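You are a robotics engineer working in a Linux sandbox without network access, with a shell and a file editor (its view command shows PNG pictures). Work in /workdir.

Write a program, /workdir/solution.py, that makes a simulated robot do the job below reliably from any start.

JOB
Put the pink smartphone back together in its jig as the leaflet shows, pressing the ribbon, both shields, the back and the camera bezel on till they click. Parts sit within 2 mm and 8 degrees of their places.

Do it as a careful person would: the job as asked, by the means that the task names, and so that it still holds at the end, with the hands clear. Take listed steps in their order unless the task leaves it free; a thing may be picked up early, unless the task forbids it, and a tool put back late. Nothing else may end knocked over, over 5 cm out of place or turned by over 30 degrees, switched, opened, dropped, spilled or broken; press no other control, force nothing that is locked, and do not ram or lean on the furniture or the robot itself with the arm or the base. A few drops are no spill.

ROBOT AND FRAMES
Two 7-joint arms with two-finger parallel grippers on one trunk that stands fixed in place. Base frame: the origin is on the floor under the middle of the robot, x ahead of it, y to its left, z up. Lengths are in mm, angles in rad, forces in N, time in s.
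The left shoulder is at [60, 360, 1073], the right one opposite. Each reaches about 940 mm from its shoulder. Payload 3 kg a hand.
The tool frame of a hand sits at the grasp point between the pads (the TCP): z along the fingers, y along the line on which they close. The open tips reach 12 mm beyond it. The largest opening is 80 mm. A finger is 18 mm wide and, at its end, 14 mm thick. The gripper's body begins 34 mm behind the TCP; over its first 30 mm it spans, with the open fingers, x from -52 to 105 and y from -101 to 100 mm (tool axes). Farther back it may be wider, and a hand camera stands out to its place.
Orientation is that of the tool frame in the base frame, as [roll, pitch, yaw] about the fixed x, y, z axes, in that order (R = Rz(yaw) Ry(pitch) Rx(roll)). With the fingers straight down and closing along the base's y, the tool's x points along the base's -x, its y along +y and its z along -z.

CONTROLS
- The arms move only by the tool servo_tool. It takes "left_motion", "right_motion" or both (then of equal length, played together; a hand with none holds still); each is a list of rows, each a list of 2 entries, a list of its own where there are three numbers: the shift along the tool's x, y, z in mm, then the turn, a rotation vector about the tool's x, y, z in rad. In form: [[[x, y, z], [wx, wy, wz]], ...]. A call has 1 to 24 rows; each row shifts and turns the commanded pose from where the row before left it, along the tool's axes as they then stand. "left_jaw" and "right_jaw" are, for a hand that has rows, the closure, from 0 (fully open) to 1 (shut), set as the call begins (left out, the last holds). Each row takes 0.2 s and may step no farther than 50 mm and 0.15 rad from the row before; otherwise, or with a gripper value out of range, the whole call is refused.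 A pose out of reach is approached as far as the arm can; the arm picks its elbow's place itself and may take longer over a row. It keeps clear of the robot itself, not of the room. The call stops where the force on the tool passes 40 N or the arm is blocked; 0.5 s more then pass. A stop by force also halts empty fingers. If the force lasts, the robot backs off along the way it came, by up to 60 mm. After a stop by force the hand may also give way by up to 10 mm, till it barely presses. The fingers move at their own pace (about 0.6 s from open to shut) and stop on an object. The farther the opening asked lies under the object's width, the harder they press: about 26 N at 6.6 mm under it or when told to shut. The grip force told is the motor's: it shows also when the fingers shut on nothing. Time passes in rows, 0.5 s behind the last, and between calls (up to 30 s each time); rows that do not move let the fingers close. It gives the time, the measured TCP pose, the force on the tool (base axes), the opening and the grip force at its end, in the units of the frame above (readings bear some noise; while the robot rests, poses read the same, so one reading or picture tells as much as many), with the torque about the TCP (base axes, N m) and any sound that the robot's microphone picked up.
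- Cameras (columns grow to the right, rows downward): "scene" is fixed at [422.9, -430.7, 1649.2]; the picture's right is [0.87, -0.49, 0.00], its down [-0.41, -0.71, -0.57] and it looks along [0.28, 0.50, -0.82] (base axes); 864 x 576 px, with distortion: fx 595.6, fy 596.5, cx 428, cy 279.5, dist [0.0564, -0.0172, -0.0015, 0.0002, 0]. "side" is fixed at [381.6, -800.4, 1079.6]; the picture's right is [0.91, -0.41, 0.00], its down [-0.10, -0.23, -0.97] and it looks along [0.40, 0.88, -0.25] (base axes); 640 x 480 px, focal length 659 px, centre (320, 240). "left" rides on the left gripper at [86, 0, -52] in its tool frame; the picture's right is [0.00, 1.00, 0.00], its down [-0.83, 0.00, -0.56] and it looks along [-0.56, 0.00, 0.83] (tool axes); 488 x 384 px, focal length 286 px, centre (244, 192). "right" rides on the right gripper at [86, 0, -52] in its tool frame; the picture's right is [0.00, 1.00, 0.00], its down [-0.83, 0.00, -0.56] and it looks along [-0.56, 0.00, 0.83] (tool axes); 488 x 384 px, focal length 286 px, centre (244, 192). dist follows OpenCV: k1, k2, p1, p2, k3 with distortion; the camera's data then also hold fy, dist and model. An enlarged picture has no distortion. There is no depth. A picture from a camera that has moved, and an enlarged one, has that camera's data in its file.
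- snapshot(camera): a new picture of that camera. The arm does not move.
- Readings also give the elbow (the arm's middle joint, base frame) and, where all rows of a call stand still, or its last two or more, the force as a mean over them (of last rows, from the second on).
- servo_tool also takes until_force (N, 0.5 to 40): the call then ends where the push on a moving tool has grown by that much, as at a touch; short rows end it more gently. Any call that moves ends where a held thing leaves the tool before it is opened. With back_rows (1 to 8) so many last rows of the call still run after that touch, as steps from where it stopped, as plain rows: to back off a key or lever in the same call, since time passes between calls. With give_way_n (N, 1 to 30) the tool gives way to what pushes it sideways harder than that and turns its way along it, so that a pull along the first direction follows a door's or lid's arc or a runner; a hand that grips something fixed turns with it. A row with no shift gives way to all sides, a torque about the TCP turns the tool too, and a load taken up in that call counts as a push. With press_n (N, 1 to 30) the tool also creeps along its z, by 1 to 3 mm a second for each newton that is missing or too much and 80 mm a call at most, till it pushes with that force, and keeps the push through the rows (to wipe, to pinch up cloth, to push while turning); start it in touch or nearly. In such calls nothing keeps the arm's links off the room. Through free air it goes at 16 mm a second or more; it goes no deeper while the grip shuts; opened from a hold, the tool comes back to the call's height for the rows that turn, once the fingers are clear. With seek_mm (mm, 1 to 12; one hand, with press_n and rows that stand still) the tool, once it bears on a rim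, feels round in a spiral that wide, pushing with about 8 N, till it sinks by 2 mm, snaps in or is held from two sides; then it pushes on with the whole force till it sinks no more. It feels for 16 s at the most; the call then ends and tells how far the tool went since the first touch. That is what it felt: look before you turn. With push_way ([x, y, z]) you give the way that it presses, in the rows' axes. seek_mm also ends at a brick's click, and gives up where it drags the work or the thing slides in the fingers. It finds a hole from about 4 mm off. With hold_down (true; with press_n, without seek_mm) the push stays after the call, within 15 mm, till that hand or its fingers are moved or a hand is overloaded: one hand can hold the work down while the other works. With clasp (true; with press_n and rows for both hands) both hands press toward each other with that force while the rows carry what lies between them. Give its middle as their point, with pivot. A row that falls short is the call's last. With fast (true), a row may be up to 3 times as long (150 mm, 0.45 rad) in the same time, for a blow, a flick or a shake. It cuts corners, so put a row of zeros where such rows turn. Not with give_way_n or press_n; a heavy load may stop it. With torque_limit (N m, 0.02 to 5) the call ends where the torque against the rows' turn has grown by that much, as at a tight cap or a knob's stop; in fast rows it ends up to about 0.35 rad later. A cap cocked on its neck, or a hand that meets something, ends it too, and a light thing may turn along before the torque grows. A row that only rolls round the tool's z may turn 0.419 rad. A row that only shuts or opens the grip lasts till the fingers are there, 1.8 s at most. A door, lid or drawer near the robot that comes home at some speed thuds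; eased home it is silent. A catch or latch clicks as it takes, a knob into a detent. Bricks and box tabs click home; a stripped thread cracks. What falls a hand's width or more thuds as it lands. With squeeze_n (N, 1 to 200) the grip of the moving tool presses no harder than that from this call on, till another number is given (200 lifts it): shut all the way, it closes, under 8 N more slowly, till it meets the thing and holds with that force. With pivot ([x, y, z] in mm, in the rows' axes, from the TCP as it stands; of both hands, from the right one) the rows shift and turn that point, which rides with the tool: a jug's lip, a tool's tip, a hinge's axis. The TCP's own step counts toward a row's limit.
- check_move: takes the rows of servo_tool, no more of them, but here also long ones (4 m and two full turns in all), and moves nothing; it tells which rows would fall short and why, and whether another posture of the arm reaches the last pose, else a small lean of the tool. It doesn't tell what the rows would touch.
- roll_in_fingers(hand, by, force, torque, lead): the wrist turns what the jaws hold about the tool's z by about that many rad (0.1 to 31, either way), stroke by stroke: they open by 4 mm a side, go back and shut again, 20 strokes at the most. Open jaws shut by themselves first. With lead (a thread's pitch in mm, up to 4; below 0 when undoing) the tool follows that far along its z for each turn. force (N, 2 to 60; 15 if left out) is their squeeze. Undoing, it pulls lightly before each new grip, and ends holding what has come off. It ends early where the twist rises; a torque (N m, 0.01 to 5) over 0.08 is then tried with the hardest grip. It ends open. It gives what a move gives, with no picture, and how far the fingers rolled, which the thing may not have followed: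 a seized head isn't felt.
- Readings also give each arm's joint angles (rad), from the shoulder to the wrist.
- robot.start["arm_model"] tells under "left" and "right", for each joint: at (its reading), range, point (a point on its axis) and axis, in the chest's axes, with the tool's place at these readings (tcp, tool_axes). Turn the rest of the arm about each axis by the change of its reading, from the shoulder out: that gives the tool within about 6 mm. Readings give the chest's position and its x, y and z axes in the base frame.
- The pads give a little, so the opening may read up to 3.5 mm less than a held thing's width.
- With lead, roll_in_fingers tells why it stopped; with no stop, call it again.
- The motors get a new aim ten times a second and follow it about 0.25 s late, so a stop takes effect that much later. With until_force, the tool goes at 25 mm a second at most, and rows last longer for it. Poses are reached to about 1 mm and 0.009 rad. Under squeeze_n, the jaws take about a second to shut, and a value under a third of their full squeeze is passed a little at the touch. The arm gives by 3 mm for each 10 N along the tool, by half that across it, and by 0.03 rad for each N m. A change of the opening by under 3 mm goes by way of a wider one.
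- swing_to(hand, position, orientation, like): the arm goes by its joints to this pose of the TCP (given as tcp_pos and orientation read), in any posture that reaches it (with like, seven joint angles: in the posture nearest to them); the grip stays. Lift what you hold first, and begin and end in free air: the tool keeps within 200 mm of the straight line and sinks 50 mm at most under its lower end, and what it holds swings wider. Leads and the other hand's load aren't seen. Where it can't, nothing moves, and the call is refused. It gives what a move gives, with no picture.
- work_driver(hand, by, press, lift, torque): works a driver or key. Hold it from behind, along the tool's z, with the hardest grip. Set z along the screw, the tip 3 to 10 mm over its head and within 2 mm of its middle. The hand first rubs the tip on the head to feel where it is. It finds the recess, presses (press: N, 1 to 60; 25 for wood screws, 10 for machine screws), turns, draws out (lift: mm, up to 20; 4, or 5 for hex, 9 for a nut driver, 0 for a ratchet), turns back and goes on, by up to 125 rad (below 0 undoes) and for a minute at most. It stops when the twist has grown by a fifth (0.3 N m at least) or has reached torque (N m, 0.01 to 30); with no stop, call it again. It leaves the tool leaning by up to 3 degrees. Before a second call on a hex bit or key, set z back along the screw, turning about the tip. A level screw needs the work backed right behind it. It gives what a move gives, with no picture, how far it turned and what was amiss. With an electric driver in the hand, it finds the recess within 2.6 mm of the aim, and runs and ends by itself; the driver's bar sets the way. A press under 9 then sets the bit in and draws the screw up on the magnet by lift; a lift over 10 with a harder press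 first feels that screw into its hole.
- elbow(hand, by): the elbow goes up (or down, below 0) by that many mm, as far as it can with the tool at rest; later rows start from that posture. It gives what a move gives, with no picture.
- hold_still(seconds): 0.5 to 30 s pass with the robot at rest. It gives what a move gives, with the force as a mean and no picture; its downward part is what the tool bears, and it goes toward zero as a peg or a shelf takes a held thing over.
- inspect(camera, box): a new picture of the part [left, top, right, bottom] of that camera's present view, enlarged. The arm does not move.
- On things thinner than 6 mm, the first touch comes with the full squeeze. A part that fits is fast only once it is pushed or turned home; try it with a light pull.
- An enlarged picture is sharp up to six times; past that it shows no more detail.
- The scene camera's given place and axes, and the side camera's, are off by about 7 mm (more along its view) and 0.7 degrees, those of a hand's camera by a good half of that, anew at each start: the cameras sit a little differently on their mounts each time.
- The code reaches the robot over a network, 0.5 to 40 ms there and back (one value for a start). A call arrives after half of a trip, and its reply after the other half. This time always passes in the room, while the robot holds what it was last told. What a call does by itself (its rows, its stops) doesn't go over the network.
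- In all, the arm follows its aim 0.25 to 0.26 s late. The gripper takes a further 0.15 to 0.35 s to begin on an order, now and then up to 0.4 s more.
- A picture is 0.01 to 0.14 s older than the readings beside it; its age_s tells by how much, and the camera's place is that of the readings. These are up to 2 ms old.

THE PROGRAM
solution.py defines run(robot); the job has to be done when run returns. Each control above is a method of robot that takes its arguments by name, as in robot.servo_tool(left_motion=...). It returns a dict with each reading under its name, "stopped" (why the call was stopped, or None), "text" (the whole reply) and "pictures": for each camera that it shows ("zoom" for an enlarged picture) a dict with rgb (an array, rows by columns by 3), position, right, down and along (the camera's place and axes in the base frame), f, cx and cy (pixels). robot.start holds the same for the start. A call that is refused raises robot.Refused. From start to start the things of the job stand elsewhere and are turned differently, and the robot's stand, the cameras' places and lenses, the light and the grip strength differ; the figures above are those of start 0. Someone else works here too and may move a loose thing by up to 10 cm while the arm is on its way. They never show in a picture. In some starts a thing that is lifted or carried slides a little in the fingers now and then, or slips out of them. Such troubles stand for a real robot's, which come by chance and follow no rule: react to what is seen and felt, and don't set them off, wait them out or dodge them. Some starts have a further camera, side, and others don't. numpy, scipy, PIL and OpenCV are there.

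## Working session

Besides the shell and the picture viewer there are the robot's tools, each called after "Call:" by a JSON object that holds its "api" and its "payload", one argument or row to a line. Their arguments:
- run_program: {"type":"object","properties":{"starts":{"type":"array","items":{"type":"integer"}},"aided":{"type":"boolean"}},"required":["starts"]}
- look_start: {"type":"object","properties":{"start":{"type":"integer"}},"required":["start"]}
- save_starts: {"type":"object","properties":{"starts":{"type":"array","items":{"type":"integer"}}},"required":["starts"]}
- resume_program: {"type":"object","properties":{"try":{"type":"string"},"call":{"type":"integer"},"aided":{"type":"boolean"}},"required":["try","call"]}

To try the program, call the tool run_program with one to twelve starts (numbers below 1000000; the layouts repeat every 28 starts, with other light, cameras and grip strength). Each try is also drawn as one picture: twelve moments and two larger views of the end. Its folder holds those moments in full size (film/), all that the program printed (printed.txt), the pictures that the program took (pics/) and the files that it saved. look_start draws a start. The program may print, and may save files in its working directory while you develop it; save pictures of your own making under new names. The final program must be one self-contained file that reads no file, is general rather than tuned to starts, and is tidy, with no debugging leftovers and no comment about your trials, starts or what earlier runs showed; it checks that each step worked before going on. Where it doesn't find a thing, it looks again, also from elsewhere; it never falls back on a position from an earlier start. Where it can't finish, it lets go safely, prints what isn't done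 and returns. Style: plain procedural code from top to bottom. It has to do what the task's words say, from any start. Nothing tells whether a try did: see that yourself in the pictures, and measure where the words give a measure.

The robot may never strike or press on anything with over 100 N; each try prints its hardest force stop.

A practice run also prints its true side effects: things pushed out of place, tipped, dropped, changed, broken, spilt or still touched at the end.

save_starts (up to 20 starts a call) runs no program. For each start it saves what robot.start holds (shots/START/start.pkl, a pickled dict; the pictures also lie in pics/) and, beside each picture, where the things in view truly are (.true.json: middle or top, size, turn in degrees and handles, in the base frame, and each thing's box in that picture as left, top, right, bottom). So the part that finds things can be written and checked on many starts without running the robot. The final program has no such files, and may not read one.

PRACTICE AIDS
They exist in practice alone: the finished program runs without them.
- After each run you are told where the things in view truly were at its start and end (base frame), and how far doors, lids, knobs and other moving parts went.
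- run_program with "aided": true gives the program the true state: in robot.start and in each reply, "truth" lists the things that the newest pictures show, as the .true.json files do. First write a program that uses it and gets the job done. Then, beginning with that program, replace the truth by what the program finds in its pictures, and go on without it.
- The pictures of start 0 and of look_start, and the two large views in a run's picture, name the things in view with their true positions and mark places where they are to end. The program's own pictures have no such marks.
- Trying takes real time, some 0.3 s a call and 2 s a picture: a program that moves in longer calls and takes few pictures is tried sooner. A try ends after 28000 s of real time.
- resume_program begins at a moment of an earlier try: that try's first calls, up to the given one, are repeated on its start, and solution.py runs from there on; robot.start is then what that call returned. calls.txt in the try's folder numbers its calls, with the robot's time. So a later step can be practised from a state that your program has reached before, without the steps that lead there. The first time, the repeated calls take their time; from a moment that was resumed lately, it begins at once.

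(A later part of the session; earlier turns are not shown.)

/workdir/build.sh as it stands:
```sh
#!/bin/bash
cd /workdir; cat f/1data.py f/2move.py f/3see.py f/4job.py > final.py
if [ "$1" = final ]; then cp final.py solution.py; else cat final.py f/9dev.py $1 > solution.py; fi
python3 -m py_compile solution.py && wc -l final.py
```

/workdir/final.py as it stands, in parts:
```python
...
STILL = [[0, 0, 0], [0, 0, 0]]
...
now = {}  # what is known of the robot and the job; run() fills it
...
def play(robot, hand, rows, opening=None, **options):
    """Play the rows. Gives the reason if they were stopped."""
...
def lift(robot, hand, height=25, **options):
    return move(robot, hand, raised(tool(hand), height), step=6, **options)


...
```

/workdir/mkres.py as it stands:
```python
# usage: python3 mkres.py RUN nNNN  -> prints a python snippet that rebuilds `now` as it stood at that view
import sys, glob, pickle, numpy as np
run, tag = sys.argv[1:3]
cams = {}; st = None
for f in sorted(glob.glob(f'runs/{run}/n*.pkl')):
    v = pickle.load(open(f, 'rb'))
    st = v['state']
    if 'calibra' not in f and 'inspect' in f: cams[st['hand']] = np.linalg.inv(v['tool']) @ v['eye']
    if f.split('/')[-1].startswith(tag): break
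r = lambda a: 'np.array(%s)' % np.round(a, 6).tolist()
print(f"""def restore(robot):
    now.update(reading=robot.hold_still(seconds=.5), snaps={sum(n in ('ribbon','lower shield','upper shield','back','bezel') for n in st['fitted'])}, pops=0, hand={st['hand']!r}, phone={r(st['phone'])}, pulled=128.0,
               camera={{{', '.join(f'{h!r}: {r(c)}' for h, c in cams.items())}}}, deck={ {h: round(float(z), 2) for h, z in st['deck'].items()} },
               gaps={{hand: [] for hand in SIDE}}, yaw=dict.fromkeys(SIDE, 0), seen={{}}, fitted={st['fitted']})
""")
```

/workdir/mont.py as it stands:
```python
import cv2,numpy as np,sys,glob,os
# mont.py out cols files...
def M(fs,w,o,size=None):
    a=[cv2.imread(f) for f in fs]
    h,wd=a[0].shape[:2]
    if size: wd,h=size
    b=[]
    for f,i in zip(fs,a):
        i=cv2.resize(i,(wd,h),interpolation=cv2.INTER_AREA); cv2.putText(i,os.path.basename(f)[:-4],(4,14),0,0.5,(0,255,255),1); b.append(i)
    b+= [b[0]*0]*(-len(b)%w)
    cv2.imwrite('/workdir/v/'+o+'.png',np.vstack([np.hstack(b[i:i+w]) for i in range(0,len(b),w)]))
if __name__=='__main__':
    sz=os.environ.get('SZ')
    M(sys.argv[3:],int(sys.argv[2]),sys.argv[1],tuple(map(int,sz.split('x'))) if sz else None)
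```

Call:
{"api": "run_program", "payload": {
  "starts": [71,84,85,86,87,88,89,90,92,94,96,97]
}}

```text
start 71: the program ran to its end; ended at 1026 s after 799 calls; force stops 0; side effects: none; picture: runs/054_start71/film.png
truly, at the start (base frame, mm): blue logic board middle [868.0, 321.0, 754.0], turned -101.0 degrees; green socket board middle [856.0, 258.0, 754.0], turned -101.0 degrees; loudspeaker module middle [845.0, 205.0, 755.0], turned -101.0 degrees; large silver camera middle [808.0, 338.0, 756.0], turned -101.0 degrees; gold wide camera middle [797.0, 281.0, 756.0], turned -101.0 degrees; silver flat battery middle [861.0, -292.0, 755.0], turned -96.0 degrees; orange ribbon strip middle [839.0, -366.0, 753.0], turned -96.0 degrees; steel upper shield middle [768.0, -281.0, 755.0], turned -96.0 degrees; black lower shield middle [719.0, -340.0, 755.0], turned -96.0 degrees; pink back shell middle [795.0, -445.0, 756.0], turned -96.0 degrees; camera bezel middle [731.0, 235.0, 754.0], turned -101.0 degrees; teal sorting board middle [795.0, -363.0, 748.0], turned -96.0 degrees; pink phone chassis middle [765.0, -20.0, 757.0], turned -90.0 degrees; aluminium phone jig middle [765.0, -20.0, 749.0], turned -90.0 degrees
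truly, at the end (base frame, mm): blue logic board middle [805.0, -27.0, 758.0], turned -90.0 degrees; green socket board middle [711.0, -18.0, 758.0], turned -90.0 degrees; loudspeaker module middle [712.0, -39.0, 759.0], turned -90.0 degrees; large silver camera middle [824.0, 1.0, 760.0], turned -90.0 degrees; gold wide camera middle [809.0, 1.0, 760.0], turned -90.0 degrees; silver flat battery middle [755.0, -19.0, 759.0], turned -90.0 degrees; orange ribbon strip middle [755.0, -19.0, 761.0], turned -90.0 degrees; steel upper shield middle [811.0, -27.0, 761.0], turned -91.0 degrees; black lower shield middle [712.0, -19.0, 761.0], turned -90.0 degrees; pink back shell middle [767.0, -19.0, 761.0], turned -90.0 degrees; camera bezel middle [818.0, 1.0, 764.0], turned -91.0 degrees; teal sorting board middle [795.0, -363.0, 748.0], turned -96.0 degrees; white sorting board middle [797.0, 281.0, 746.0], turned -101.0 degrees
The phone is together.
calls 799 pics 154 unwind

start 84: the program ran to its end; ended at 739 s after 520 calls; force stops 0; side effects: none; picture: runs/054_start84/film.png
truly, at the start (base frame, mm): blue logic board middle [818.0, 368.0, 754.0], turned -111.0 degrees; green socket board middle [795.0, 308.0, 754.0], turned -111.0 degrees; loudspeaker module middle [775.0, 258.0, 755.0], turned -111.0 degrees; large silver camera middle [762.0, 396.0, 756.0], turned -111.0 degrees; gold wide camera middle [741.0, 342.0, 756.0], turned -111.0 degrees; silver flat battery middle [837.0, -162.0, 755.0], turned -64.0 degrees; orange ribbon strip middle [858.0, -237.0, 753.0], turned -64.0 degrees; steel upper shield middle [753.0, -204.0, 755.0], turned -64.0 degrees; black lower shield middle [743.0, -280.0, 755.0], turned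 -64.0 degrees; pink back shell middle [864.0, -327.0, 756.0], turned -64.0 degrees; camera bezel middle [668.0, 309.0, 754.0], turned -111.0 degrees; teal sorting board middle [819.0, -258.0, 748.0], turned -64.0 degrees
truly, at the end (base frame, mm): blue logic board middle [848.0, 73.0, 758.0], turned -90.0 degrees; green socket board middle [755.0, 83.0, 758.0], turned -90.0 degrees; loudspeaker module middle [756.0, 61.0, 759.0], turned -90.0 degrees; silver flat battery middle [799.0, 81.0, 759.0], turned -90.0 degrees; orange ribbon strip middle [799.0, 81.0, 761.0], turned -90.0 degrees; steel upper shield middle [855.0, 73.0, 761.0], turned -90.0 degrees; black lower shield middle [755.0, 81.0, 761.0], turned -90.0 degrees; pink back shell middle [811.0, 81.0, 761.0], turned -90.0 degrees; camera bezel middle [861.0, 102.0, 764.0], turned -90.0 degrees; white sorting board middle [741.0, 342.0, 746.0], turned -111.0 degrees; teal sorting board middle [819.0, -258.0, 748.0], turned -64.0 degrees
The phone is together.
calls 520 pics 139

start 85: the program ran to its end; ended at 748 s after 551 calls; force stops 0; side effects: none; picture: runs/054_start85/film.png
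truly, at the start (base frame, mm): blue logic board middle [756.0, 283.0, 754.0], turned -90.0 degrees; green socket board middle [755.0, 219.0, 754.0], turned -90.0 degrees; loudspeaker module middle [755.0, 165.0, 755.0], turned -90.0 degrees; large silver camera middle [694.0, 289.0, 756.0], turned -90.0 degrees; gold wide camera middle [694.0, 231.0, 756.0], turned -90.0 degrees; small black camera middle [693.0, 173.0, 755.0], turned -90.0 degrees; red earpiece middle [638.0, 290.0, 755.0], turned -90.0 degrees; coin motor middle [638.0, 231.0, 755.0], turned -90.0 degrees; silver flat battery middle [811.0, -158.0, 755.0], turned -91.0 degrees; orange ribbon strip middle [795.0, -234.0, 753.0], turned -91.0 degrees; steel upper shield middle [717.0, -156.0, 755.0], turned -91.0 degrees; black lower shield middle [674.0, -219.0, 755.0], turned -91.0 degrees; pink back shell middle [760.0, -317.0, 756.0], turned -91.0 degrees; camera bezel middle [637.0, 174.0, 754.0], turned -90.0 degrees; white sorting board middle [694.0, 231.0, 746.0], turned -90.0 degrees; teal sorting board middle [751.0, -235.0, 748.0], turned -91.0 degrees
truly, at the end (base frame, mm): blue logic board middle [802.0, -28.0, 758.0], turned -90.0 degrees; green socket board middle [709.0, -18.0, 758.0], turned -91.0 degrees; loudspeaker module middle [709.0, -40.0, 759.0], turned -90.0 degrees; large silver camera middle [822.0, 0.0, 760.0], turned -91.0 degrees; gold wide camera middle [807.0, 0.0, 760.0], turned -91.0 degrees; small black camera middle [824.0, -40.0, 759.0], turned -91.0 degrees; red earpiece middle [825.0, -21.0, 759.0], turned -90.0 degrees; coin motor middle [709.0, 3.0, 759.0], turned -92.0 degrees; silver flat battery middle [752.0, -20.0, 759.0], turned -90.0 degrees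; orange ribbon strip middle [752.0, -20.0, 761.0], turned -91.0 degrees; steel upper shield middle [808.0, -29.0, 761.0], turned -90.0 degrees; black lower shield middle [709.0, -20.0, 761.0], turned -90.0 degrees; pink back shell middle [765.0, -20.0, 761.0], turned -90.0 degrees; camera bezel middle [815.0, 0.0, 764.0], turned -91.0 degrees; white sorting board middle [694.0, 231.0, 746.0], turned -90.0 degrees; teal sorting board middle [751.0, -235.0, 748.0], turned -91.0 degrees
The phone is together.
calls 551 pics 142 unwind

start 86: the program ran to its end; ended at 735 s after 525 calls; force stops 0; side effects: none; picture: runs/054_start86/film.png
truly, at the start (base frame, mm): blue logic board middle [828.0, 347.0, 754.0], turned -125.0 degrees; green socket board middle [792.0, 295.0, 754.0], turned -125.0 degrees; loudspeaker module middle [761.0, 250.0, 755.0], turned -125.0 degrees; large silver camera middle [781.0, 387.0, 756.0], turned -125.0 degrees; gold wide camera middle [748.0, 340.0, 756.0], turned -125.0 degrees; small black camera middle [715.0, 292.0, 755.0], turned -125.0 degrees; red earpiece middle [735.0, 419.0, 755.0], turned -125.0 degrees; coin motor middle [702.0, 372.0, 755.0], turned -125.0 degrees; silver flat battery middle [853.0, -203.0, 755.0], turned -105.0 degrees; orange ribbon strip middle [820.0, -273.0, 753.0], turned -105.0 degrees; steel upper shield middle [762.0, -179.0, 755.0], turned -105.0 degrees; black lower shield middle [705.0, -230.0, 755.0], turned -105.0 degrees; pink back shell middle [765.0, -346.0, 756.0], turned -105.0 degrees; camera bezel middle [669.0, 324.0, 754.0], turned -125.0 degrees; white sorting board middle [748.0, 340.0, 746.0], turned -125.0 degrees; pink phone chassis middle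 [765.0, 80.0, 757.0], turned -90.0 degrees
truly, at the end (base frame, mm): blue logic board middle [802.0, 72.0, 758.0], turned -90.0 degrees; green socket board middle [709.0, 82.0, 758.0], turned -91.0 degrees; loudspeaker module middle [709.0, 60.0, 759.0], turned -90.0 degrees; large silver camera middle [821.0, 100.0, 760.0], turned -90.0 degrees; gold wide camera middle [806.0, 100.0, 760.0], turned -90.0 degrees; small black camera middle [824.0, 60.0, 759.0], turned -90.0 degrees; red earpiece middle [825.0, 78.0, 759.0], turned -90.0 degrees; coin motor middle [708.0, 102.0, 759.0], turned -90.0 degrees; silver flat battery middle [752.0, 80.0, 759.0], turned -90.0 degrees; orange ribbon strip middle [752.0, 80.0, 761.0], turned -90.0 degrees; steel upper shield middle [808.0, 72.0, 761.0], turned -90.0 degrees; black lower shield middle [709.0, 80.0, 761.0], turned -90.0 degrees; pink back shell middle [765.0, 80.0, 761.0], turned -90.0 degrees; camera bezel middle [815.0, 101.0, 764.0], turned -90.0 degrees; white sorting board middle [748.0, 340.0, 746.0], turned -125.0 degrees; teal sorting board middle [777.0, -264.0, 748.0], turned -105.0 degrees
The phone is together.
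calls 525 pics 139

start 87: the program ran to its end; ended at 977 s after 745 calls; force stops 0; side effects: none; picture: runs/054_start87/film.png
truly, at the start (base frame, mm): blue logic board middle [851.0, 279.0, 754.0], turned -116.0 degrees; green socket board middle [822.0, 222.0, 754.0], turned -116.0 degrees; loudspeaker module middle [799.0, 173.0, 755.0], turned -116.0 degrees; large silver camera middle [798.0, 312.0, 756.0], turned -116.0 degrees; gold wide camera middle [772.0, 260.0, 756.0], turned -116.0 degrees; small black camera middle [747.0, 208.0, 755.0], turned -116.0 degrees; red earpiece middle [748.0, 337.0, 755.0], turned -116.0 degrees; coin motor middle [722.0, 285.0, 755.0], turned -116.0 degrees; silver flat battery middle [821.0, -233.0, 755.0], turned -109.0 degrees; orange ribbon strip middle [783.0, -300.0, 753.0], turned -109.0 degrees; steel upper shield middle [732.0, -203.0, 755.0], turned -109.0 degrees; black lower shield middle [672.0, -250.0, 755.0], turned -109.0 degrees; pink back shell middle [724.0, -369.0, 756.0], turned -109.0 degrees; camera bezel middle [696.0, 233.0, 754.0], turned -116.0 degrees; teal sorting board middle [741.0, -288.0, 748.0], turned -109.0 degrees; white sorting board middle [772.0, 260.0, 746.0], turned -116.0 degrees
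truly, at the end (base frame, mm): blue logic board middle [802.0, 20.0, 758.0], turned -91.0 degrees; green socket board middle [709.0, 32.0, 758.0], turned -91.0 degrees; loudspeaker module middle [709.0, 9.0, 759.0], turned -91.0 degrees; large silver camera middle [821.0, 49.0, 760.0], turned -91.0 degrees; gold wide camera middle [806.0, 49.0, 760.0], turned -91.0 degrees; red earpiece middle [825.0, 27.0, 759.0], turned -91.0 degrees; coin motor middle [709.0, 52.0, 759.0], turned -87.0 degrees; silver flat battery middle [752.0, 29.0, 759.0], turned -91.0 degrees; orange ribbon strip middle [752.0, 29.0, 761.0], turned -91.0 degrees; steel upper shield middle [808.0, 20.0, 761.0], turned -91.0 degrees; black lower shield middle [709.0, 30.0, 761.0], turned -91.0 degrees; pink back shell middle [764.0, 29.0, 761.0], turned -91.0 degrees; camera bezel middle [815.0, 49.0, 764.0], turned -92.0 degrees; teal sorting board middle [741.0, -288.0, 748.0], turned -109.0 degrees; white sorting board middle [772.0, 260.0, 746.0], turned -116.0 degrees
The phone is together.
calls 745 pics 165 loudsp:nudge loudsp:find batter:stopped in row 8 (right h batter:find

start 88: the program ran to its end; ended at 866 s after 649 calls; force stops 0; side effects: none; picture: runs/054_start88/film.png
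truly, at the start (base frame, mm): blue logic board middle [814.0, 425.0, 754.0], turned -101.0 degrees; green socket board middle [802.0, 362.0, 754.0], turned -101.0 degrees; loudspeaker module middle [792.0, 309.0, 755.0], turned -101.0 degrees; large silver camera middle [754.0, 443.0, 756.0], turned -101.0 degrees; gold wide camera middle [744.0, 386.0, 756.0], turned -101.0 degrees; small black camera middle [733.0, 329.0, 755.0], turned -101.0 degrees; red earpiece middle [699.0, 453.0, 755.0], turned -101.0 degrees; coin motor middle [689.0, 396.0, 755.0], turned -101.0 degrees; silver flat battery middle [788.0, -113.0, 755.0], turned -87.0 degrees; orange ribbon strip middle [779.0, -189.0, 753.0], turned -87.0 degrees; steel upper shield middle [695.0, -118.0, 755.0], turned -87.0 degrees; black lower shield middle [656.0, -184.0, 755.0], turned -87.0 degrees; pink back shell middle [750.0, -275.0, 756.0], turned -87.0 degrees; camera bezel middle [678.0, 340.0, 754.0], turned -101.0 degrees
truly, at the end (base frame, mm): blue logic board middle [803.0, 74.0, 758.0], turned -90.0 degrees; green socket board middle [710.0, 84.0, 758.0], turned -90.0 degrees; loudspeaker module middle [710.0, 62.0, 759.0], turned -90.0 degrees; large silver camera middle [823.0, 103.0, 760.0], turned -90.0 degrees; silver flat battery middle [754.0, 82.0, 759.0], turned -90.0 degrees; orange ribbon strip middle [753.0, 82.0, 761.0], turned -88.0 degrees; steel upper shield middle [809.0, 74.0, 761.0], turned -90.0 degrees; black lower shield middle [710.0, 82.0, 761.0], turned -91.0 degrees; pink back shell middle [766.0, 82.0, 761.0], turned -90.0 degrees; camera bezel middle [816.0, 103.0, 764.0], turned -90.0 degrees; white sorting board middle [744.0, 386.0, 746.0],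 turned -101.0 degrees; teal sorting board middle [735.0, -194.0, 748.0], turned -87.0 degrees
The phone is together.
calls 649 pics 143 batter:nudge

start 89: the program ran to its end; ended at 855 s after 628 calls; force stops 0; side effects: none; picture: runs/054_start89/film.png
truly, at the start (base frame, mm): blue logic board middle [777.0, 418.0, 754.0], turned -91.0 degrees; green socket board middle [776.0, 354.0, 754.0], turned -91.0 degrees; loudspeaker module middle [775.0, 300.0, 755.0], turned -91.0 degrees; large silver camera middle [715.0, 425.0, 756.0], turned -91.0 degrees; gold wide camera middle [714.0, 367.0, 756.0], turned -91.0 degrees; small black camera middle [713.0, 309.0, 755.0], turned -91.0 degrees; red earpiece middle [659.0, 426.0, 755.0], turned -91.0 degrees; coin motor middle [658.0, 368.0, 755.0], turned -91.0 degrees; silver flat battery middle [817.0, -98.0, 755.0], turned -98.0 degrees; orange ribbon strip middle [793.0, -171.0, 753.0], turned -98.0 degrees; steel upper shield middle [724.0, -85.0, 755.0], turned -98.0 degrees; black lower shield middle [673.0, -142.0, 755.0], turned -98.0 degrees; pink back shell middle [747.0, -250.0, 756.0], turned -98.0 degrees; camera bezel middle [657.0, 310.0, 754.0], turned -91.0 degrees; white sorting board middle [714.0, 367.0, 746.0], turned -91.0 degrees; teal sorting board middle [749.0, -167.0, 748.0], turned -98.0 degrees
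truly, at the end (base frame, mm): blue logic board middle [853.0, 75.0, 758.0], turned -90.0 degrees; green socket board middle [760.0, 85.0, 758.0], turned -90.0 degrees; loudspeaker module middle [760.0, 63.0, 759.0], turned -90.0 degrees; large silver camera middle [872.0, 103.0, 760.0], turned -90.0 degrees; gold wide camera middle [857.0, 103.0, 760.0], turned -90.0 degrees; small black camera middle [875.0, 63.0, 759.0], turned -90.0 degrees; red earpiece middle [876.0, 81.0, 759.0], turned -90.0 degrees; coin motor middle [760.0, 105.0, 759.0], turned -89.0 degrees; silver flat battery middle [803.0, 83.0, 759.0], turned -90.0 degrees; orange ribbon strip middle [803.0, 83.0, 761.0], turned -90.0 degrees; steel upper shield middle [859.0, 75.0, 761.0], turned -90.0 degrees; black lower shield middle [760.0, 83.0, 761.0], turned -90.0 degrees; pink back shell middle [816.0, 83.0, 761.0], turned -90.0 degrees; camera bezel middle [866.0, 104.0, 764.0], turned -90.0 degrees; white sorting board middle [714.0, 367.0, 746.0], turned -91.0 degrees; teal sorting board middle [749.0, -167.0, 748.0], turned -98.0 degrees
The phone is together.
calls 628 pics 150

start 90: the program ran to its end; ended at 970 s after 672 calls; force stops 0; side effects: none; picture: runs/054_start90/film.png
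truly, at the start (base frame, mm): blue logic board middle [837.0, 245.0, 754.0], turned -82.0 degrees; green socket board middle [845.0, 182.0, 754.0], turned -82.0 degrees; loudspeaker module middle [853.0, 128.0, 755.0], turned -82.0 degrees; large silver camera middle [775.0, 243.0, 756.0], turned -82.0 degrees; gold wide camera middle [782.0, 185.0, 756.0], turned -82.0 degrees; red earpiece middle [719.0, 235.0, 755.0], turned -82.0 degrees; coin motor middle [727.0, 178.0, 755.0], turned -82.0 degrees; silver flat battery middle [817.0, -253.0, 755.0], turned -90.0 degrees; orange ribbon strip middle [803.0, -329.0, 753.0], turned -90.0 degrees; steel upper shield middle [723.0, -253.0, 755.0], turned -90.0 degrees; black lower shield middle [681.0, -317.0, 755.0], turned -90.0 degrees; pink back shell middle [769.0, -413.0, 756.0], turned -90.0 degrees; camera bezel middle [735.0, 120.0, 754.0], turned -82.0 degrees; white sorting board middle [782.0, 185.0, 746.0], turned -82.0 degrees; teal sorting board middle [759.0, -331.0, 748.0], turned -90.0 degrees
truly, at the end (base frame, mm): blue logic board middle [851.0, -29.0, 758.0], turned -90.0 degrees; green socket board middle [758.0, -20.0, 758.0], turned -90.0 degrees; loudspeaker module middle [759.0, -41.0, 759.0], turned -90.0 degrees; large silver camera middle [871.0, 0.0, 760.0], turned -90.0 degrees; gold wide camera middle [856.0, 0.0, 760.0], turned -90.0 degrees; red earpiece middle [870.0, -16.0, 761.0], turned -90.0 degrees; coin motor middle [758.0, 1.0, 759.0], turned -90.0 degrees; silver flat battery middle [802.0, -21.0, 759.0], turned -90.0 degrees; orange ribbon strip middle [802.0, -21.0, 761.0], turned -90.0 degrees; steel upper shield middle [857.0, -29.0, 762.0], turned -89.0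 degrees; black lower shield middle [758.0, -21.0, 761.0], turned -90.0 degrees; pink back shell middle [814.0, -21.0, 762.0], turned -90.0 degrees; camera bezel middle [864.0, 0.0, 765.0], turned -91.0 degrees; teal sorting board middle [759.0, -331.0, 748.0], turned -90.0 degrees; white sorting board middle [782.0, 185.0, 746.0], turned -82.0 degrees
Not done: a part has popped off and will not click home
calls 672 pics 157 black :find black :stopped in row 5 (left ha upper :pop upper :pop upper :pop back:pop back:pop back:pop bezel:nudge bezel:pop bezel:pop unwind

start 92: the program ran to its end; ended at 452 s after 333 calls; force stops 0; side effects: none; picture: runs/054_start92/film.png
truly, at the start (base frame, mm): blue logic board middle [830.0, 302.0, 754.0], turned -76.0 degrees; green socket board middle [845.0, 240.0, 754.0], turned -76.0 degrees; loudspeaker module middle [858.0, 188.0, 755.0], turned -76.0 degrees; large silver camera middle [768.0, 293.0, 756.0], turned -76.0 degrees; gold wide camera middle [782.0, 237.0, 756.0], turned -76.0 degrees; small black camera middle [796.0, 180.0, 755.0], turned -76.0 degrees; red earpiece middle [714.0, 280.0, 755.0], turned -76.0 degrees; coin motor middle [728.0, 223.0, 755.0], turned -76.0 degrees; silver flat battery middle [854.0, -236.0, 755.0], turned -82.0 degrees; orange ribbon strip middle [850.0, -313.0, 753.0], turned -82.0 degrees; steel upper shield middle [761.0, -249.0, 755.0], turned -82.0 degrees; black lower shield middle [728.0, -318.0, 755.0], turned -82.0 degrees; pink back shell middle [828.0, -401.0, 756.0], turned -82.0 degrees; camera bezel middle [742.0, 167.0, 754.0], turned -76.0 degrees; teal sorting board middle [807.0, -321.0, 748.0], turned -82.0 degrees; pink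 phone chassis middle [765.0, -20.0, 757.0], turned -90.0 degrees
truly, at the end (base frame, mm): blue logic board middle [802.0, -28.0, 758.0], turned -90.0 degrees; green socket board middle [709.0, -18.0, 758.0], turned -90.0 degrees; loudspeaker module middle [710.0, -39.0, 759.0], turned -90.0 degrees; large silver camera middle [822.0, 1.0, 760.0], turned -90.0 degrees; gold wide camera middle [807.0, 1.0, 760.0], turned -90.0 degrees; small black camera middle [825.0, -39.0, 759.0], turned -90.0 degrees; red earpiece middle [825.0, -21.0, 759.0], turned -90.0 degrees; coin motor middle [723.0, 228.0, 751.0], turned -89.0 degrees; silver flat battery middle [854.0, -236.0, 755.0], turned -82.0 degrees; orange ribbon strip middle [850.0, -313.0, 753.0], turned -82.0 degrees; steel upper shield middle [761.0, -249.0, 755.0], turned -82.0 degrees; black lower shield middle [728.0, -318.0, 755.0], turned -82.0 degrees; pink back shell middle [828.0, -401.0, 756.0], turned -82.0 degrees; camera bezel middle [742.0, 167.0, 754.0], turned -76.0 degrees; white sorting board middle [782.0, 237.0, 746.0], turned -76.0 degrees; teal sorting board middle [807.0, -321.0, 748.0], turned -82.0 degrees
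Not done: the coin motor is not to be found; the coin motor is not fitted; the battery is not fitted; the ribbon is not fitted; the lower shield is not fitted; the upper shield is not fitted; the back is not fitted; the bezel is not fitted
calls 333 pics 118 coin m:find unwind

start 94: the program ran to its end; ended at 811 s after 575 calls; force stops 0; side effects: none; picture: runs/054_start94/film.png
truly, at the start (base frame, mm): blue logic board middle [847.0, 361.0, 754.0], turned -95.0 degrees; green socket board middle [842.0, 298.0, 754.0], turned -95.0 degrees; loudspeaker module middle [837.0, 244.0, 755.0], turned -95.0 degrees; large silver camera middle [785.0, 372.0, 756.0], turned -95.0 degrees; gold wide camera middle [781.0, 314.0, 756.0], turned -95.0 degrees; red earpiece middle [730.0, 377.0, 755.0], turned -95.0 degrees; coin motor middle [725.0, 319.0, 755.0], turned -95.0 degrees; silver flat battery middle [766.0, -251.0, 755.0], turned -88.0 degrees; orange ribbon strip middle [754.0, -328.0, 753.0], turned -88.0 degrees; steel upper shield middle [672.0, -254.0, 755.0], turned -88.0 degrees; black lower shield middle [632.0, -319.0, 755.0], turned -88.0 degrees; pink back shell middle [722.0, -413.0, 756.0], turned -88.0 degrees; camera bezel middle [720.0, 261.0, 754.0], turned -95.0 degrees; pink phone chassis middle [765.0, -20.0, 757.0], turned -90.0 degrees; teal sorting board middle [710.0, -331.0, 748.0], turned -88.0 degrees; aluminium phone jig middle [765.0, -20.0, 749.0], turned -90.0 degrees
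truly, at the end (base frame, mm): blue logic board middle [801.0, -27.0, 758.0], turned -90.0 degrees; green socket board middle [708.0, -18.0, 758.0], turned -90.0 degrees; loudspeaker module middle [708.0, -40.0, 759.0], turned -90.0 degrees; large silver camera middle [820.0, 2.0, 760.0], turned -90.0 degrees; red earpiece middle [824.0, -20.0, 759.0], turned -90.0 degrees; silver flat battery middle [752.0, -19.0, 759.0], turned -90.0 degrees; orange ribbon strip middle [751.0, -19.0, 761.0], turned -89.0 degrees; steel upper shield middle [808.0, -27.0, 761.0], turned -90.0 degrees; black lower shield middle [708.0, -19.0, 761.0], turned -90.0 degrees; pink back shell middle [764.0, -19.0, 761.0], turned -89.0 degrees; camera bezel middle [814.0, 2.0, 764.0], turned -89.0 degrees; teal sorting board middle [710.0, -331.0, 748.0], turned -88.0 degrees; white sorting board middle [781.0, 314.0, 746.0], turned -95.0 degrees
The phone is together.
calls 575 pics 143 loudsp:nudge unwind

start 96: the program ran to its end; ended at 914 s after 668 calls; force stops 0; side effects: none; picture: runs/054_start96/film.png
truly, at the start (base frame, mm): blue logic board middle [802.0, 467.0, 754.0], turned -53.0 degrees; green socket board middle [841.0, 416.0, 754.0], turned -53.0 degrees; loudspeaker module middle [873.0, 373.0, 755.0], turned -53.0 degrees; large silver camera middle [749.0, 434.0, 756.0], turned -53.0 degrees; gold wide camera middle [784.0, 388.0, 756.0], turned -53.0 degrees; small black camera middle [819.0, 342.0, 755.0], turned -53.0 degrees; red earpiece middle [704.0, 401.0, 755.0], turned -53.0 degrees; coin motor middle [739.0, 354.0, 755.0], turned -53.0 degrees; silver flat battery middle [865.0, -132.0, 755.0], turned -93.0 degrees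; orange ribbon strip middle [848.0, -207.0, 753.0], turned -93.0 degrees; steel upper shield middle [771.0, -128.0, 755.0], turned -93.0 degrees; black lower shield middle [726.0, -190.0, 755.0], turned -93.0 degrees; pink back shell middle [810.0, -290.0, 756.0], turned -93.0 degrees; camera bezel middle [774.0, 308.0, 754.0], turned -53.0 degrees; white sorting board middle [784.0, 388.0, 746.0], turned -53.0 degrees
truly, at the end (base frame, mm): blue logic board middle [799.0, 74.0, 758.0], turned -89.0 degrees; green socket board middle [706.0, 83.0, 758.0], turned -90.0 degrees; loudspeaker module middle [707.0, 61.0, 759.0], turned -89.0 degrees; large silver camera middle [818.0, 103.0, 760.0], turned -89.0 degrees; gold wide camera middle [803.0, 103.0, 760.0], turned -89.0 degrees; red earpiece middle [822.0, 82.0, 759.0], turned -89.0 degrees; coin motor middle [706.0, 104.0, 759.0], turned -90.0 degrees; silver flat battery middle [750.0, 82.0, 759.0], turned -89.0 degrees; orange ribbon strip middle [749.0, 82.0, 761.0], turned -89.0 degrees; steel upper shield middle [806.0, 74.0, 761.0], turned -89.0 degrees; black lower shield middle [706.0, 81.0, 761.0], turned -90.0 degrees; pink back shell middle [762.0, 82.0, 761.0], turned -89.0 degrees; camera bezel middle [812.0, 104.0, 764.0], turned -89.0 degrees; white sorting board middle [784.0, 388.0, 746.0], turned -53.0 degrees; teal sorting board middle [803.0, -207.0, 748.0], turned -93.0 degrees
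The phone is together.
calls 668 pics 160 socket:nudge socket:nudge socket:nudge batter:stopped in row 10 (right  batter:find batter:stopped in row 4 (right h batter:find

start 97: the program ran to its end; ended at 813 s after 591 calls; force stops 0; side effects: none; picture: runs/054_start97/film.png
truly, at the start (base frame, mm): blue logic board middle [823.0, 236.0, 754.0], turned -112.0 degrees; green socket board middle [799.0, 177.0, 754.0], turned -112.0 degrees; loudspeaker module middle [778.0, 127.0, 755.0], turned -112.0 degrees; large silver camera middle [768.0, 265.0, 756.0], turned -112.0 degrees; gold wide camera middle [746.0, 211.0, 756.0], turned -112.0 degrees; small black camera middle [724.0, 158.0, 755.0], turned -112.0 degrees; red earpiece middle [716.0, 286.0, 755.0], turned -112.0 degrees; coin motor middle [694.0, 233.0, 755.0], turned -112.0 degrees; silver flat battery middle [847.0, -174.0, 755.0], turned -99.0 degrees; orange ribbon strip middle [822.0, -247.0, 753.0], turned -99.0 degrees; steel upper shield middle [754.0, -160.0, 755.0], turned -99.0 degrees; black lower shield middle [703.0, -217.0, 755.0], turned -99.0 degrees; pink back shell middle [776.0, -325.0, 756.0], turned -99.0 degrees; camera bezel middle [672.0, 179.0, 754.0], turned -112.0 degrees; white sorting board middle [746.0, 211.0, 746.0], turned -112.0 degrees; teal sorting board middle [778.0, -243.0, 748.0], turned -99.0 degrees
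truly, at the end (base frame, mm): blue logic board middle [802.0, -27.0, 758.0], turned -90.0 degrees; green socket board middle [709.0, -18.0, 758.0], turned -90.0 degrees; loudspeaker module middle [709.0, -40.0, 759.0], turned -89.0 degrees; large silver camera middle [821.0, 2.0, 760.0], turned -90.0 degrees; gold wide camera middle [806.0, 2.0, 760.0], turned -90.0 degrees; red earpiece middle [825.0, -19.0, 759.0], turned -89.0 degrees; coin motor middle [708.0, 3.0, 759.0], turned -90.0 degrees; silver flat battery middle [752.0, -19.0, 759.0], turned -90.0 degrees; orange ribbon strip middle [752.0, -19.0, 761.0], turned -90.0 degrees; steel upper shield middle [808.0, -26.0, 761.0], turned -90.0 degrees; black lower shield middle [709.0, -19.0, 761.0], turned -89.0 degrees; pink back shell middle [765.0, -19.0, 761.0], turned -89.0 degrees; camera bezel middle [814.0, 3.0, 764.0], turned -90.0 degrees; white sorting board middle [746.0, 211.0, 746.0], turned -112.0 degrees; teal sorting board middle [778.0, -243.0, 748.0], turned -99.0 degrees
The phone is together.
calls 591 pics 155 batter:stopped in row 9 (right h batter:find batter:nudge unwind
```

```bash
cd /workdir; sed -n '/== earp/,/== socket/p' runs/054_start90/log.txt | grep -v sight_phone | cut -c1-190; echo; sed -n '/== coin/,$p' runs/054_start92/log.txt | cut -c1-170 | head -16
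```

```text
 217 c160  == earpiece
 222 c162 ... recognise n045 (<719.3 235.3 753.4 y7.8> 1.00) None
 222 c163 .... CM left hand would fall short: row 3, 4 (row 3: the arm is stretched; short by 12.0 mm and 0.0 rad; no clear posture reaches the last pose from here; it does with the tool tur
 222 c163 ... reachable <718.9 238.5 767.8 y97.8 t14.3> <750.4 -18.5 771.5 y90.0 t14.3>
 222 c164 .... CM left hand would fall short: row 3, 4 (row 3: the arm is stretched; short by 54.0 mm and 0.017 rad; no clear posture reaches the last pose from here; it does with the tool t
 222 c164 ... reachable <719.3 235.7 768.7 y97.7 t25.8> <750.4 -21.4 772.3 y90.0 t25.8>
 222 c165 .... CM left hand would fall short: row 1, 2, 3, 4 (row 1: joint 2, 7 at its end (1 is at the shoulder); short by 6.0 mm and 0.157 rad; another posture of the arm reaches the last 
 222 c165 ... reachable <719.8 232.1 767.8 y-82.1 t14.3> <750.4 -25.0 771.5 y-90.0 t14.3>
 222 c166 .... CM left hand would fall short: row 1, 2, 3, 4 (row 1: joint 2, 7 at its end (1 is at the shoulder); short by 8.0 mm and 0.209 rad; another posture of the arm reaches the last 
 222 c166 ... reachable <719.4 234.9 768.7 y-82.1 t25.8> <750.4 -22.1 772.3 y-90.0 t25.8>
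 224 c169 ... measure n046 (<719.3 235.2 753.6 y8.0 t0.7> 0.98)
 224 c169 .. examine (<718.8 235.2 753.0 y7.6> 14 1.00)
 228 c172 .. settle 2 [0.02 0.11 0.38 | 0.1 -0.3 -0.2] 
 233 c175 . grasp [0.04 -0.04 0.32 | 0.0 -0.1 -0.0] w 13.50 4.30 1.00
 238 c179 .. sight_held n049  at [-0.93 -0.86 9.89 | 0.4 0.3 -0.1] 1.00
 245 c186 .. settle 7 [-0.15 0.24 -0.12 | -0.1 0.0 0.0] 
 245 c187 .. sight_held n050  at [-0.13 0.21 5.62 | -0.1 0.1 -0.0] 1.00
 248 c189 . deliver True
 252 c193 ... measure n052 (<750.2 -22.4 757.2 y2.4 t5.7> 0.80)
 252 c193 .. inspect_place [-0.04 -0.45 0.22 | -5.5 1.6 2.5]
 252 c193 . seat True
 252 c193  fit None
 252 c193  == black camera
 257 c195 ... recognise n053 (<790.2 127.9 753.0 y7.8> 0.93) None
 259 c198 ... measure n054 (<790.1 127.7 753.1 y9.5 t2.9> 0.72)
 259 c198 .. examine (<790.1 127.6 753.0 y7.8> 8 0.97)
 262 c200 .. settle 1 [0.02 0.04 0.17 | 0.1 0.0 -0.1] 
 267 c203 . grasp [-0.08 -0.07 0.06 | -0.0 -0.1 -0.0] w 6.90 23.70 0.88
 271 c207 .. sight_held n057  at [-0.45 -0.13 6.93 | 0.3 -0.1 -0.4] 0.71
 285 c221 .. settle 14 [-0.25 0.27 0.29 | -0.2 0.1 0.1] 
 285 c222 .. sight_held n058 (SLID [0.00 -0.01 -0.36 | -0.0 -5.0 -0.0]) at [-0.33 0.28 3.57 | -0.2 -4.9 0.1] 0.75
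 292 c229 .. settle 7 [-0.15 0.12 -0.35 | -0.1 0.0 0.0] 
 292 c230 .. sight_held n059  at [-0.18 0.01 2.60 | -0.1 -0.0 0.0] 0.67
 296 c232 . deliver True
 300 c236 ... measure n061 (<749.4 -39.5 756.2 y1.0 t16.9> 0.69)
 300 c236 .. inspect_place None
 300 c236 . seat False
 304 c238 ... recognise n062 (<747.6 -39.9 746.9 y-0.0> 0.70) None
 306 c241 ... measure n063 (<748.6 -40.4 754.6 y0.0 t5.3> 0.54)
 306 c241 ... measure n063 (<741.4 -39.3 746.7 y-5.5 t19.8> 0.40)
 306 c241 ... measure n063 (<747.0 -39.7 747.9 y1.1 t35.6> 0.42)
 306 c241 ... measure n063 (<741.2 -39.6 746.8 y0.8 t20.8> 0.45)
 306 c241 ... measure n063 (<749.1 -40.7 756.8 y-0.3 t14.7> 0.57)
 306 c241 ... measure n063 (<741.9 -41.3 747.6 y-1.2 t15.9> 0.53)
 306 c241 ... measure n063 (<734.1 -43.4 736.3 y-0.3 t10.3> 0.36)
 306 c241 ... measure n063 (<747.9 -39.7 747.1 y3.9 t31.9> 0.39)
 306 c241 ... measure n063 (<750.0 -40.1 756.8 y-0.2 t10.7> 0.54)
 306 c241 .. examine None
 312 c246 .. survey 749.61 -40.87
 312 c246 .. sightings black camera <750.2 -40.8 753.0 y0.0> <633.0 2.6 753.0 y15.0> <735.2 -58.0 753.0 y0.0> <617.1 -37.8 753.0 y0.0> <763.0 -38.0 753.0 y0.0>
 316 c248 ... recognise n068 (<748.9 -39.9 747.1 y0.3> 0.67) None
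 318 c251 ... measure n069 (<748.9 -39.9 746.9 y0.7 t1.8> 0.45)
 318 c251 ... measure n069 (<749.0 -39.6 748.1 y1.4 t21.0> 0.39)
 318 c251 ... measure n069 (<748.5 -39.7 747.0 y1.3 t21.7> 0.44)
 318 c251 ... measure n069 (<748.6 -40.8 746.2 y-1.0 t15.2> 0.42)
 318 c251 ... measure n069 (<749.4 -40.8 757.2 y0.1 t15.6> 0.56)
 318 c251 ... measure n069 (<742.3 -41.7 748.4 y-1.6 t15.7> 0.50)
 318 c251 ... measure n069 (<749.4 -40.4 747.3 y2.7 t23.4> 0.48)
 318 c251 ... measure n069 (<750.0 -39.9 748.4 y0.1 t31.8> 0.50)
 318 c251 ... measure n069 (<750.3 -40.2 757.8 y-0.3 t7.7> 0.62)
 318 c251 .. examine None
 322 c253 ... recognise n070 (<648.1 5.6 753.1 y0.6> 0.25) None
 322 c253 .. examine None
 325 c255 ... recognise n071 (<748.8 -38.4 747.2 y-0.3> 0.72) None
 328 c258 ... measure n072 (<749.2 -38.9 750.1 y-0.5 t5.5> 0.52)
 328 c258 ... measure n072 (<749.3 -40.0 757.6 y0.3 t13.3> 0.58)
 328 c258 ... measure n072 (<749.3 -40.0 757.6 y0.2 t13.4> 0.57)
 328 c258 ... measure n072 (<749.3 -40.6 757.4 y-0.9 t16.4> 0.55)
 328 c258 ... measure n072 (<749.3 -40.6 757.3 y-0.5 t15.8> 0.58)
 328 c258 ... measure n072 (<748.9 -41.7 757.0 y-0.7 t19.9> 0.72)
 328 c258 ... measure n072 (<737.3 -42.3 740.8 y4.8 t22.2> 0.41)
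 328 c258 ... measure n072 (<749.4 -38.5 747.6 y-4.9 t32.2> 0.46)
 328 c258 ... measure n072 (<750.4 -40.1 758.4 y-1.9 t11.5> 0.54)
 335 c261 ... measure n073 (<750.2 -41.5 758.4 y88.5 t16.8> 0.67)
 335 c261 ... measure n073 (<749.3 -42.1 757.3 y97.2 t34.2> 0.51)
 335 c261 ... measure n073 (<749.6 -42.4 758.7 y95.7 t36.1> 0.53)
 335 c261 ... measure n073 (<748.6 -42.3 756.5 y88.3 t35.3> 0.47)
 335 c261 ... measure n073 (<750.6 -45.3 756.8 y88.9 t38.0> 0.42)
 335 c261 ... measure n073 (<750.9 -44.0 756.6 y97.2 t20.0> 0.42)
 335 c261 ... measure n073 (<746.4 -54.9 756.6 y90.5 t7.2> 0.42)
 335 c261 ... measure n073 (<746.4 -54.9 756.6 y90.0 t7.1> 0.42)
 335 c261 ... measure n073 (<749.4 -41.3 757.0 y89.4 t7.6> 0.54)
 335 c261 .. examine (<750.2 -41.5 758.4 y88.5 t16.8> 8 0.29)
 340 c263 .. !  stopped in row 4 (left hand): the force on the tool changed by as much as was asked; the c <750.3 -33.8 772.3 y88.8 t2.9> w 15.80 F (0.00 0.20 0.90) 
 342 c264 .. !  stopped in row 5 (left hand): the held thing left the tool; the commanded pose is now the  <750.3 -33.5 773.1 y88.8 t2.9> w 4.20 F (-0.10 0.20 -0.10) 
 348 c267 . grasp False w 18.10 0.20 0.29
 354 c271 ... measure n075 (<749.6 -40.6 757.2 y0.0 t1.1> 1.00)
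 354 c271 .. inspect_place [-0.04 -0.10 0.20 | 0.2 -1.1 -0.0]
 354 c271 . seat True
 354 c271  fit None
 354 c271  == socket board

 346 c257  == coin motor
 352 c259 ... recognise n083 (<727.5 223.4 752.2 y4.3> 0.85) None
 354 c262 ... measure n084 (<727.7 223.3 753.2 y14.3> 0.92)
 354 c262 .. examine (<727.7 223.3 753.2 y14.3> 10 1.00)
 361 c269 .. settle 6 [-0.49 -0.33 0.27 | -0.1 -0.1 0.1] 
 366 c272 . grasp [0.01 -0.03 0.26 | 0.0 0.4 -0.0] w 7.80 0.00 0.97
 366 c272 . deliver False
 370 c275 ... recognise n086 (<724.5 228.7 753.1 y4.3> 0.40) None
 370 c275 .. examine None
 374 c280 .. survey 727.86 224.16
 374 c280 .. sightings coin motor <720.7 229.8 753.2 y0.0>
 377 c282 ... recognise n091 (<722.5 228.6 752.9 y-8.6> 0.46) None
 377 c282 .. examine None
 381 c287 .. survey 790 350
 381 c287 .. sightings coin motor <721.8 231.1 753.2 y0.0> <793.8 187.1 753.2 y0.0> <780.2 242.9 753.2 y0.0>
 385 c289 ... recognise n096 (<721.9 228.4 747.3 y4.3> 0.44) None
```

```bash
cd /workdir && ls runs/054_start90/*blackc*.jpg | xargs -n1 basename | tr '\n' ' '; ls runs/054_start92/*coinmo*.jpg | head -5 | xargs -n1 basename | tr '\n' ' '; SZ=366x288 python3 mont.py a 4 $(ls runs/054_start90/*blackc*.jpg | tail -13) $(ls runs/054_start92/*coinmo*.jpg | head -3)
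```

```text
n053_blackc_examine.jpg n054_blackc_examine.jpg n055_blackc_grasp.jpg n056_blackc_deliver.jpg n057_blackc_deliver.jpg n058_blackc_deliver.jpg n059_blackc_deliver.jpg n060_blackc_inspect.jpg n061_blackc_inspect.jpg n062_blackc_examine.jpg n063_blackc_examine.jpg n064_blackc_survey.jpg n065_blackc_survey.jpg n066_blackc_survey.jpg n067_blackc_survey.jpg n068_blackc_examine.jpg n069_blackc_examine.jpg n070_blackc_examine.jpg n071_blackc_examine.jpg n072_blackc_examine.jpg n073_blackc_examine.jpg n074_blackc_inspect.jpg n075_blackc_inspect.jpg n083_coinmo_examine.jpg n084_coinmo_examine.jpg n085_coinmo_grasp.jpg n086_coinmo_examine.jpg n087_coinmo_survey.jpg 
```

View /workdir/v/a.png

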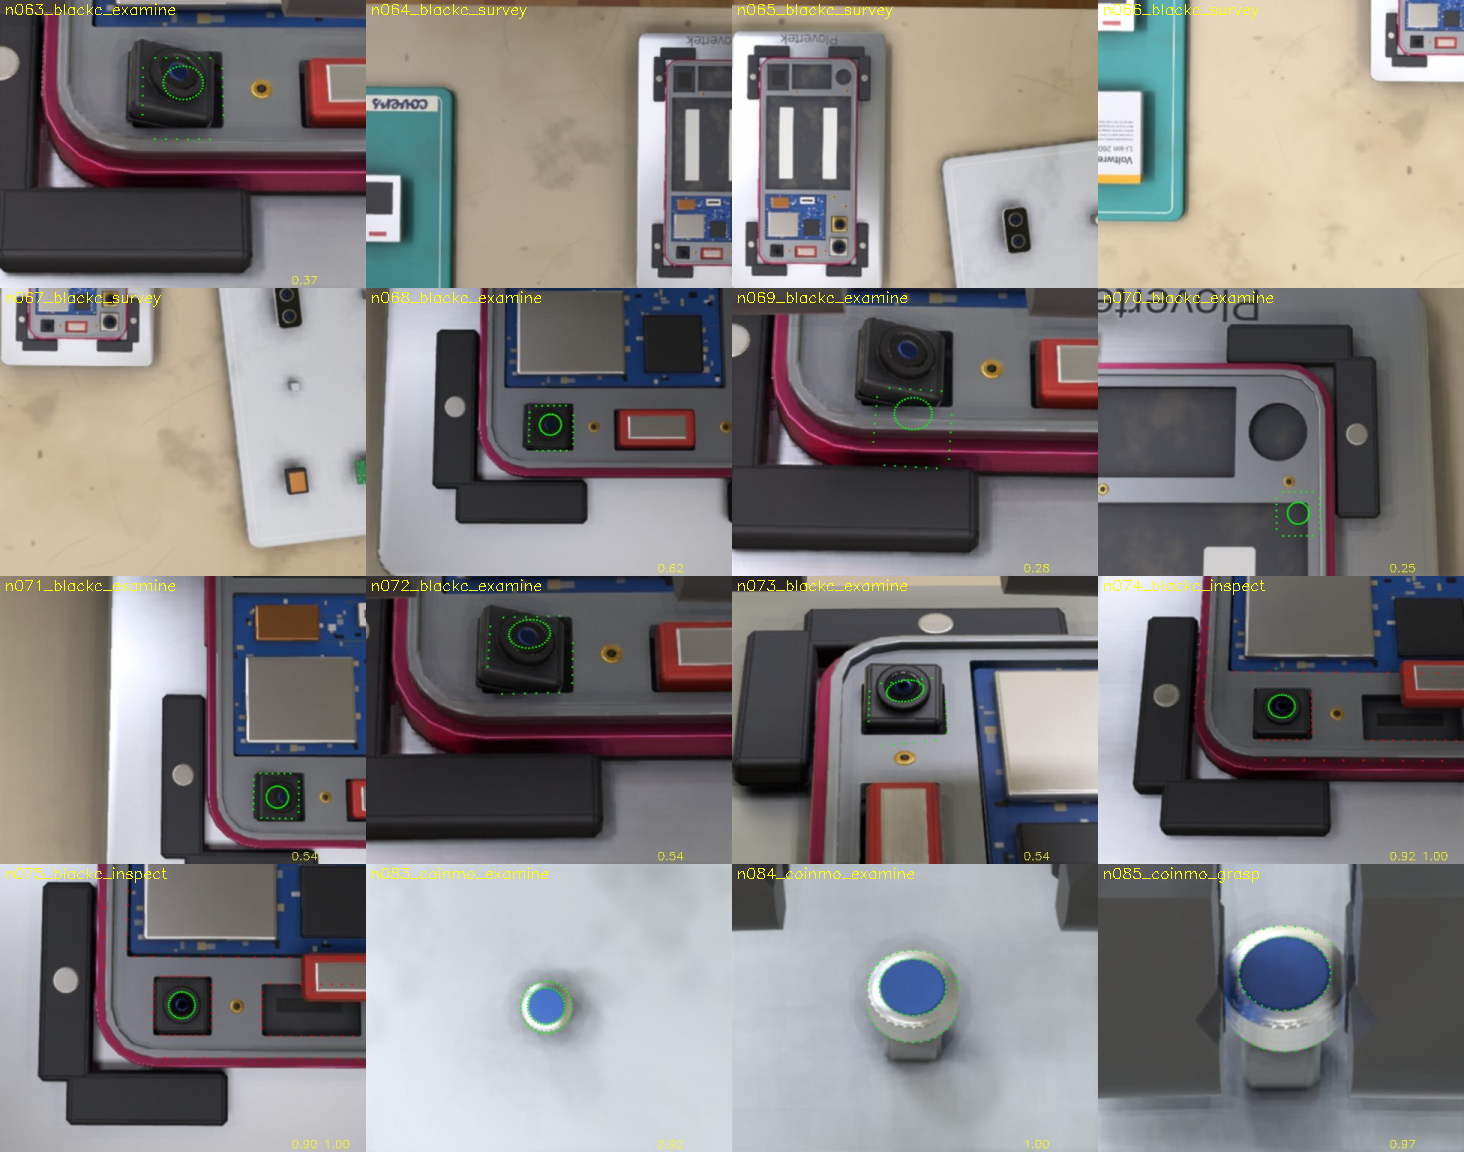

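```bash
cd /workdir && sed -n 268,274p runs/054_start92/calls.txt; python3 mkres.py 054_start92 n082 > f/xc.py && cat >> f/xc.py <<'EOF'
def run(robot):
    now.update(reading=robot.start, snaps=0, pops=0); h = 'left'
    gf = lambda: '%.1f/%.1f' % (now['reading'][h + '_grip_width'], now['reading'][h + '_grasp_force'])
    print('start', gf())
    print(lift(robot, h, 22), gf(), now['reading']['text'][:300])
    for k in range(4): play(robot, h, [STILL]); print(gf())
EOF
./build.sh f/xc.py; SZ=488x384 python3 mont.py a 3 runs/054_start92/n0{86,91,96}*.jpg
```

```text
268 360.2 s servo_tool
269 361.1 s servo_tool
270 364.5 s servo_tool
271 364.5 s inspect
272 366.2 s servo_tool
273 367.9 s servo_tool
274 370.0 s servo_tool
1019 final.py
```

Call:
{"api": "resume_program", "payload": {
  "try": "054_start92",
  "call": 270
}}

```text
start 92: the program ran to its end; ended at 369 s after 5 calls; force stops 0; side effects: pr jig was pushed out of place; picture: runs/055_start92/film.png
truly, at the start (base frame, mm): blue logic board middle [830.0, 302.0, 754.0], turned -76.0 degrees; green socket board middle [845.0, 240.0, 754.0], turned -76.0 degrees; loudspeaker module middle [858.0, 188.0, 755.0], turned -76.0 degrees; large silver camera middle [768.0, 293.0, 756.0], turned -76.0 degrees; gold wide camera middle [782.0, 237.0, 756.0], turned -76.0 degrees; small black camera middle [796.0, 180.0, 755.0], turned -76.0 degrees; red earpiece middle [714.0, 280.0, 755.0], turned -76.0 degrees; coin motor middle [728.0, 223.0, 755.0], turned -76.0 degrees; silver flat battery middle [854.0, -236.0, 755.0], turned -82.0 degrees; orange ribbon strip middle [850.0, -313.0, 753.0], turned -82.0 degrees; steel upper shield middle [761.0, -249.0, 755.0], turned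 -82.0 degrees; black lower shield middle [728.0, -318.0, 755.0], turned -82.0 degrees; pink back shell middle [828.0, -401.0, 756.0], turned -82.0 degrees; camera bezel middle [742.0, 167.0, 754.0], turned -76.0 degrees; teal sorting board middle [807.0, -321.0, 748.0], turned -82.0 degrees; pink phone chassis middle [765.0, -20.0, 757.0], turned -90.0 degrees
truly, at the end (base frame, mm): blue logic board middle [677.0, -28.0, 758.0], turned -91.0 degrees; green socket board middle [584.0, -17.0, 758.0], turned -91.0 degrees; loudspeaker module middle [584.0, -39.0, 759.0], turned -90.0 degrees; large silver camera middle [697.0, 1.0, 760.0], turned -91.0 degrees; gold wide camera middle [682.0, 1.0, 760.0], turned -90.0 degrees; red earpiece middle [700.0, -21.0, 759.0], turned -92.0 degrees; coin motor middle [758.0, 241.0, 751.0], turned -147.0 degrees; silver flat battery middle [854.0, -236.0, 755.0], turned -82.0 degrees; orange ribbon strip middle [850.0, -313.0, 753.0], turned -82.0 degrees; steel upper shield middle [761.0, -249.0, 755.0], turned -82.0 degrees; black lower shield middle [728.0, -318.0, 755.0], turned -82.0 degrees; pink back shell middle [828.0, -401.0, 756.0], turned -82.0 degrees; camera bezel middle [742.0, 167.0, 754.0], turned -76.0 degrees; white sorting board middle [782.0, 237.0, 746.0], turned -76.0 degrees; pink phone chassis middle [640.0, -19.0, 757.0], turned -90.0 degrees; aluminium phone jig middle [640.0, -19.0, 749.0], turned -90.0 degrees
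start 9.7/3.9
None 7.8/0.1 time_s: 366.0
left_tcp_pos: [730.7, 225.1, 788.1]
left_orientation: [3.14, -0.25, 0.248]
left_wrist_force: [0.1, -0.8, 0.6]
left_wrist_torque: [-0.02, 0.02, 0.02]
left_grip_width: 7.8
left_grasp_force: 0.1
left_joint angles: [-0.281, 0.85, 0.515, 1.752, -0.953, 0.555, -2.049]
left_elbow: [346.5, 400
7.8/0.0
7.8/0.0
7.8/0.0
7.8/0.0
```

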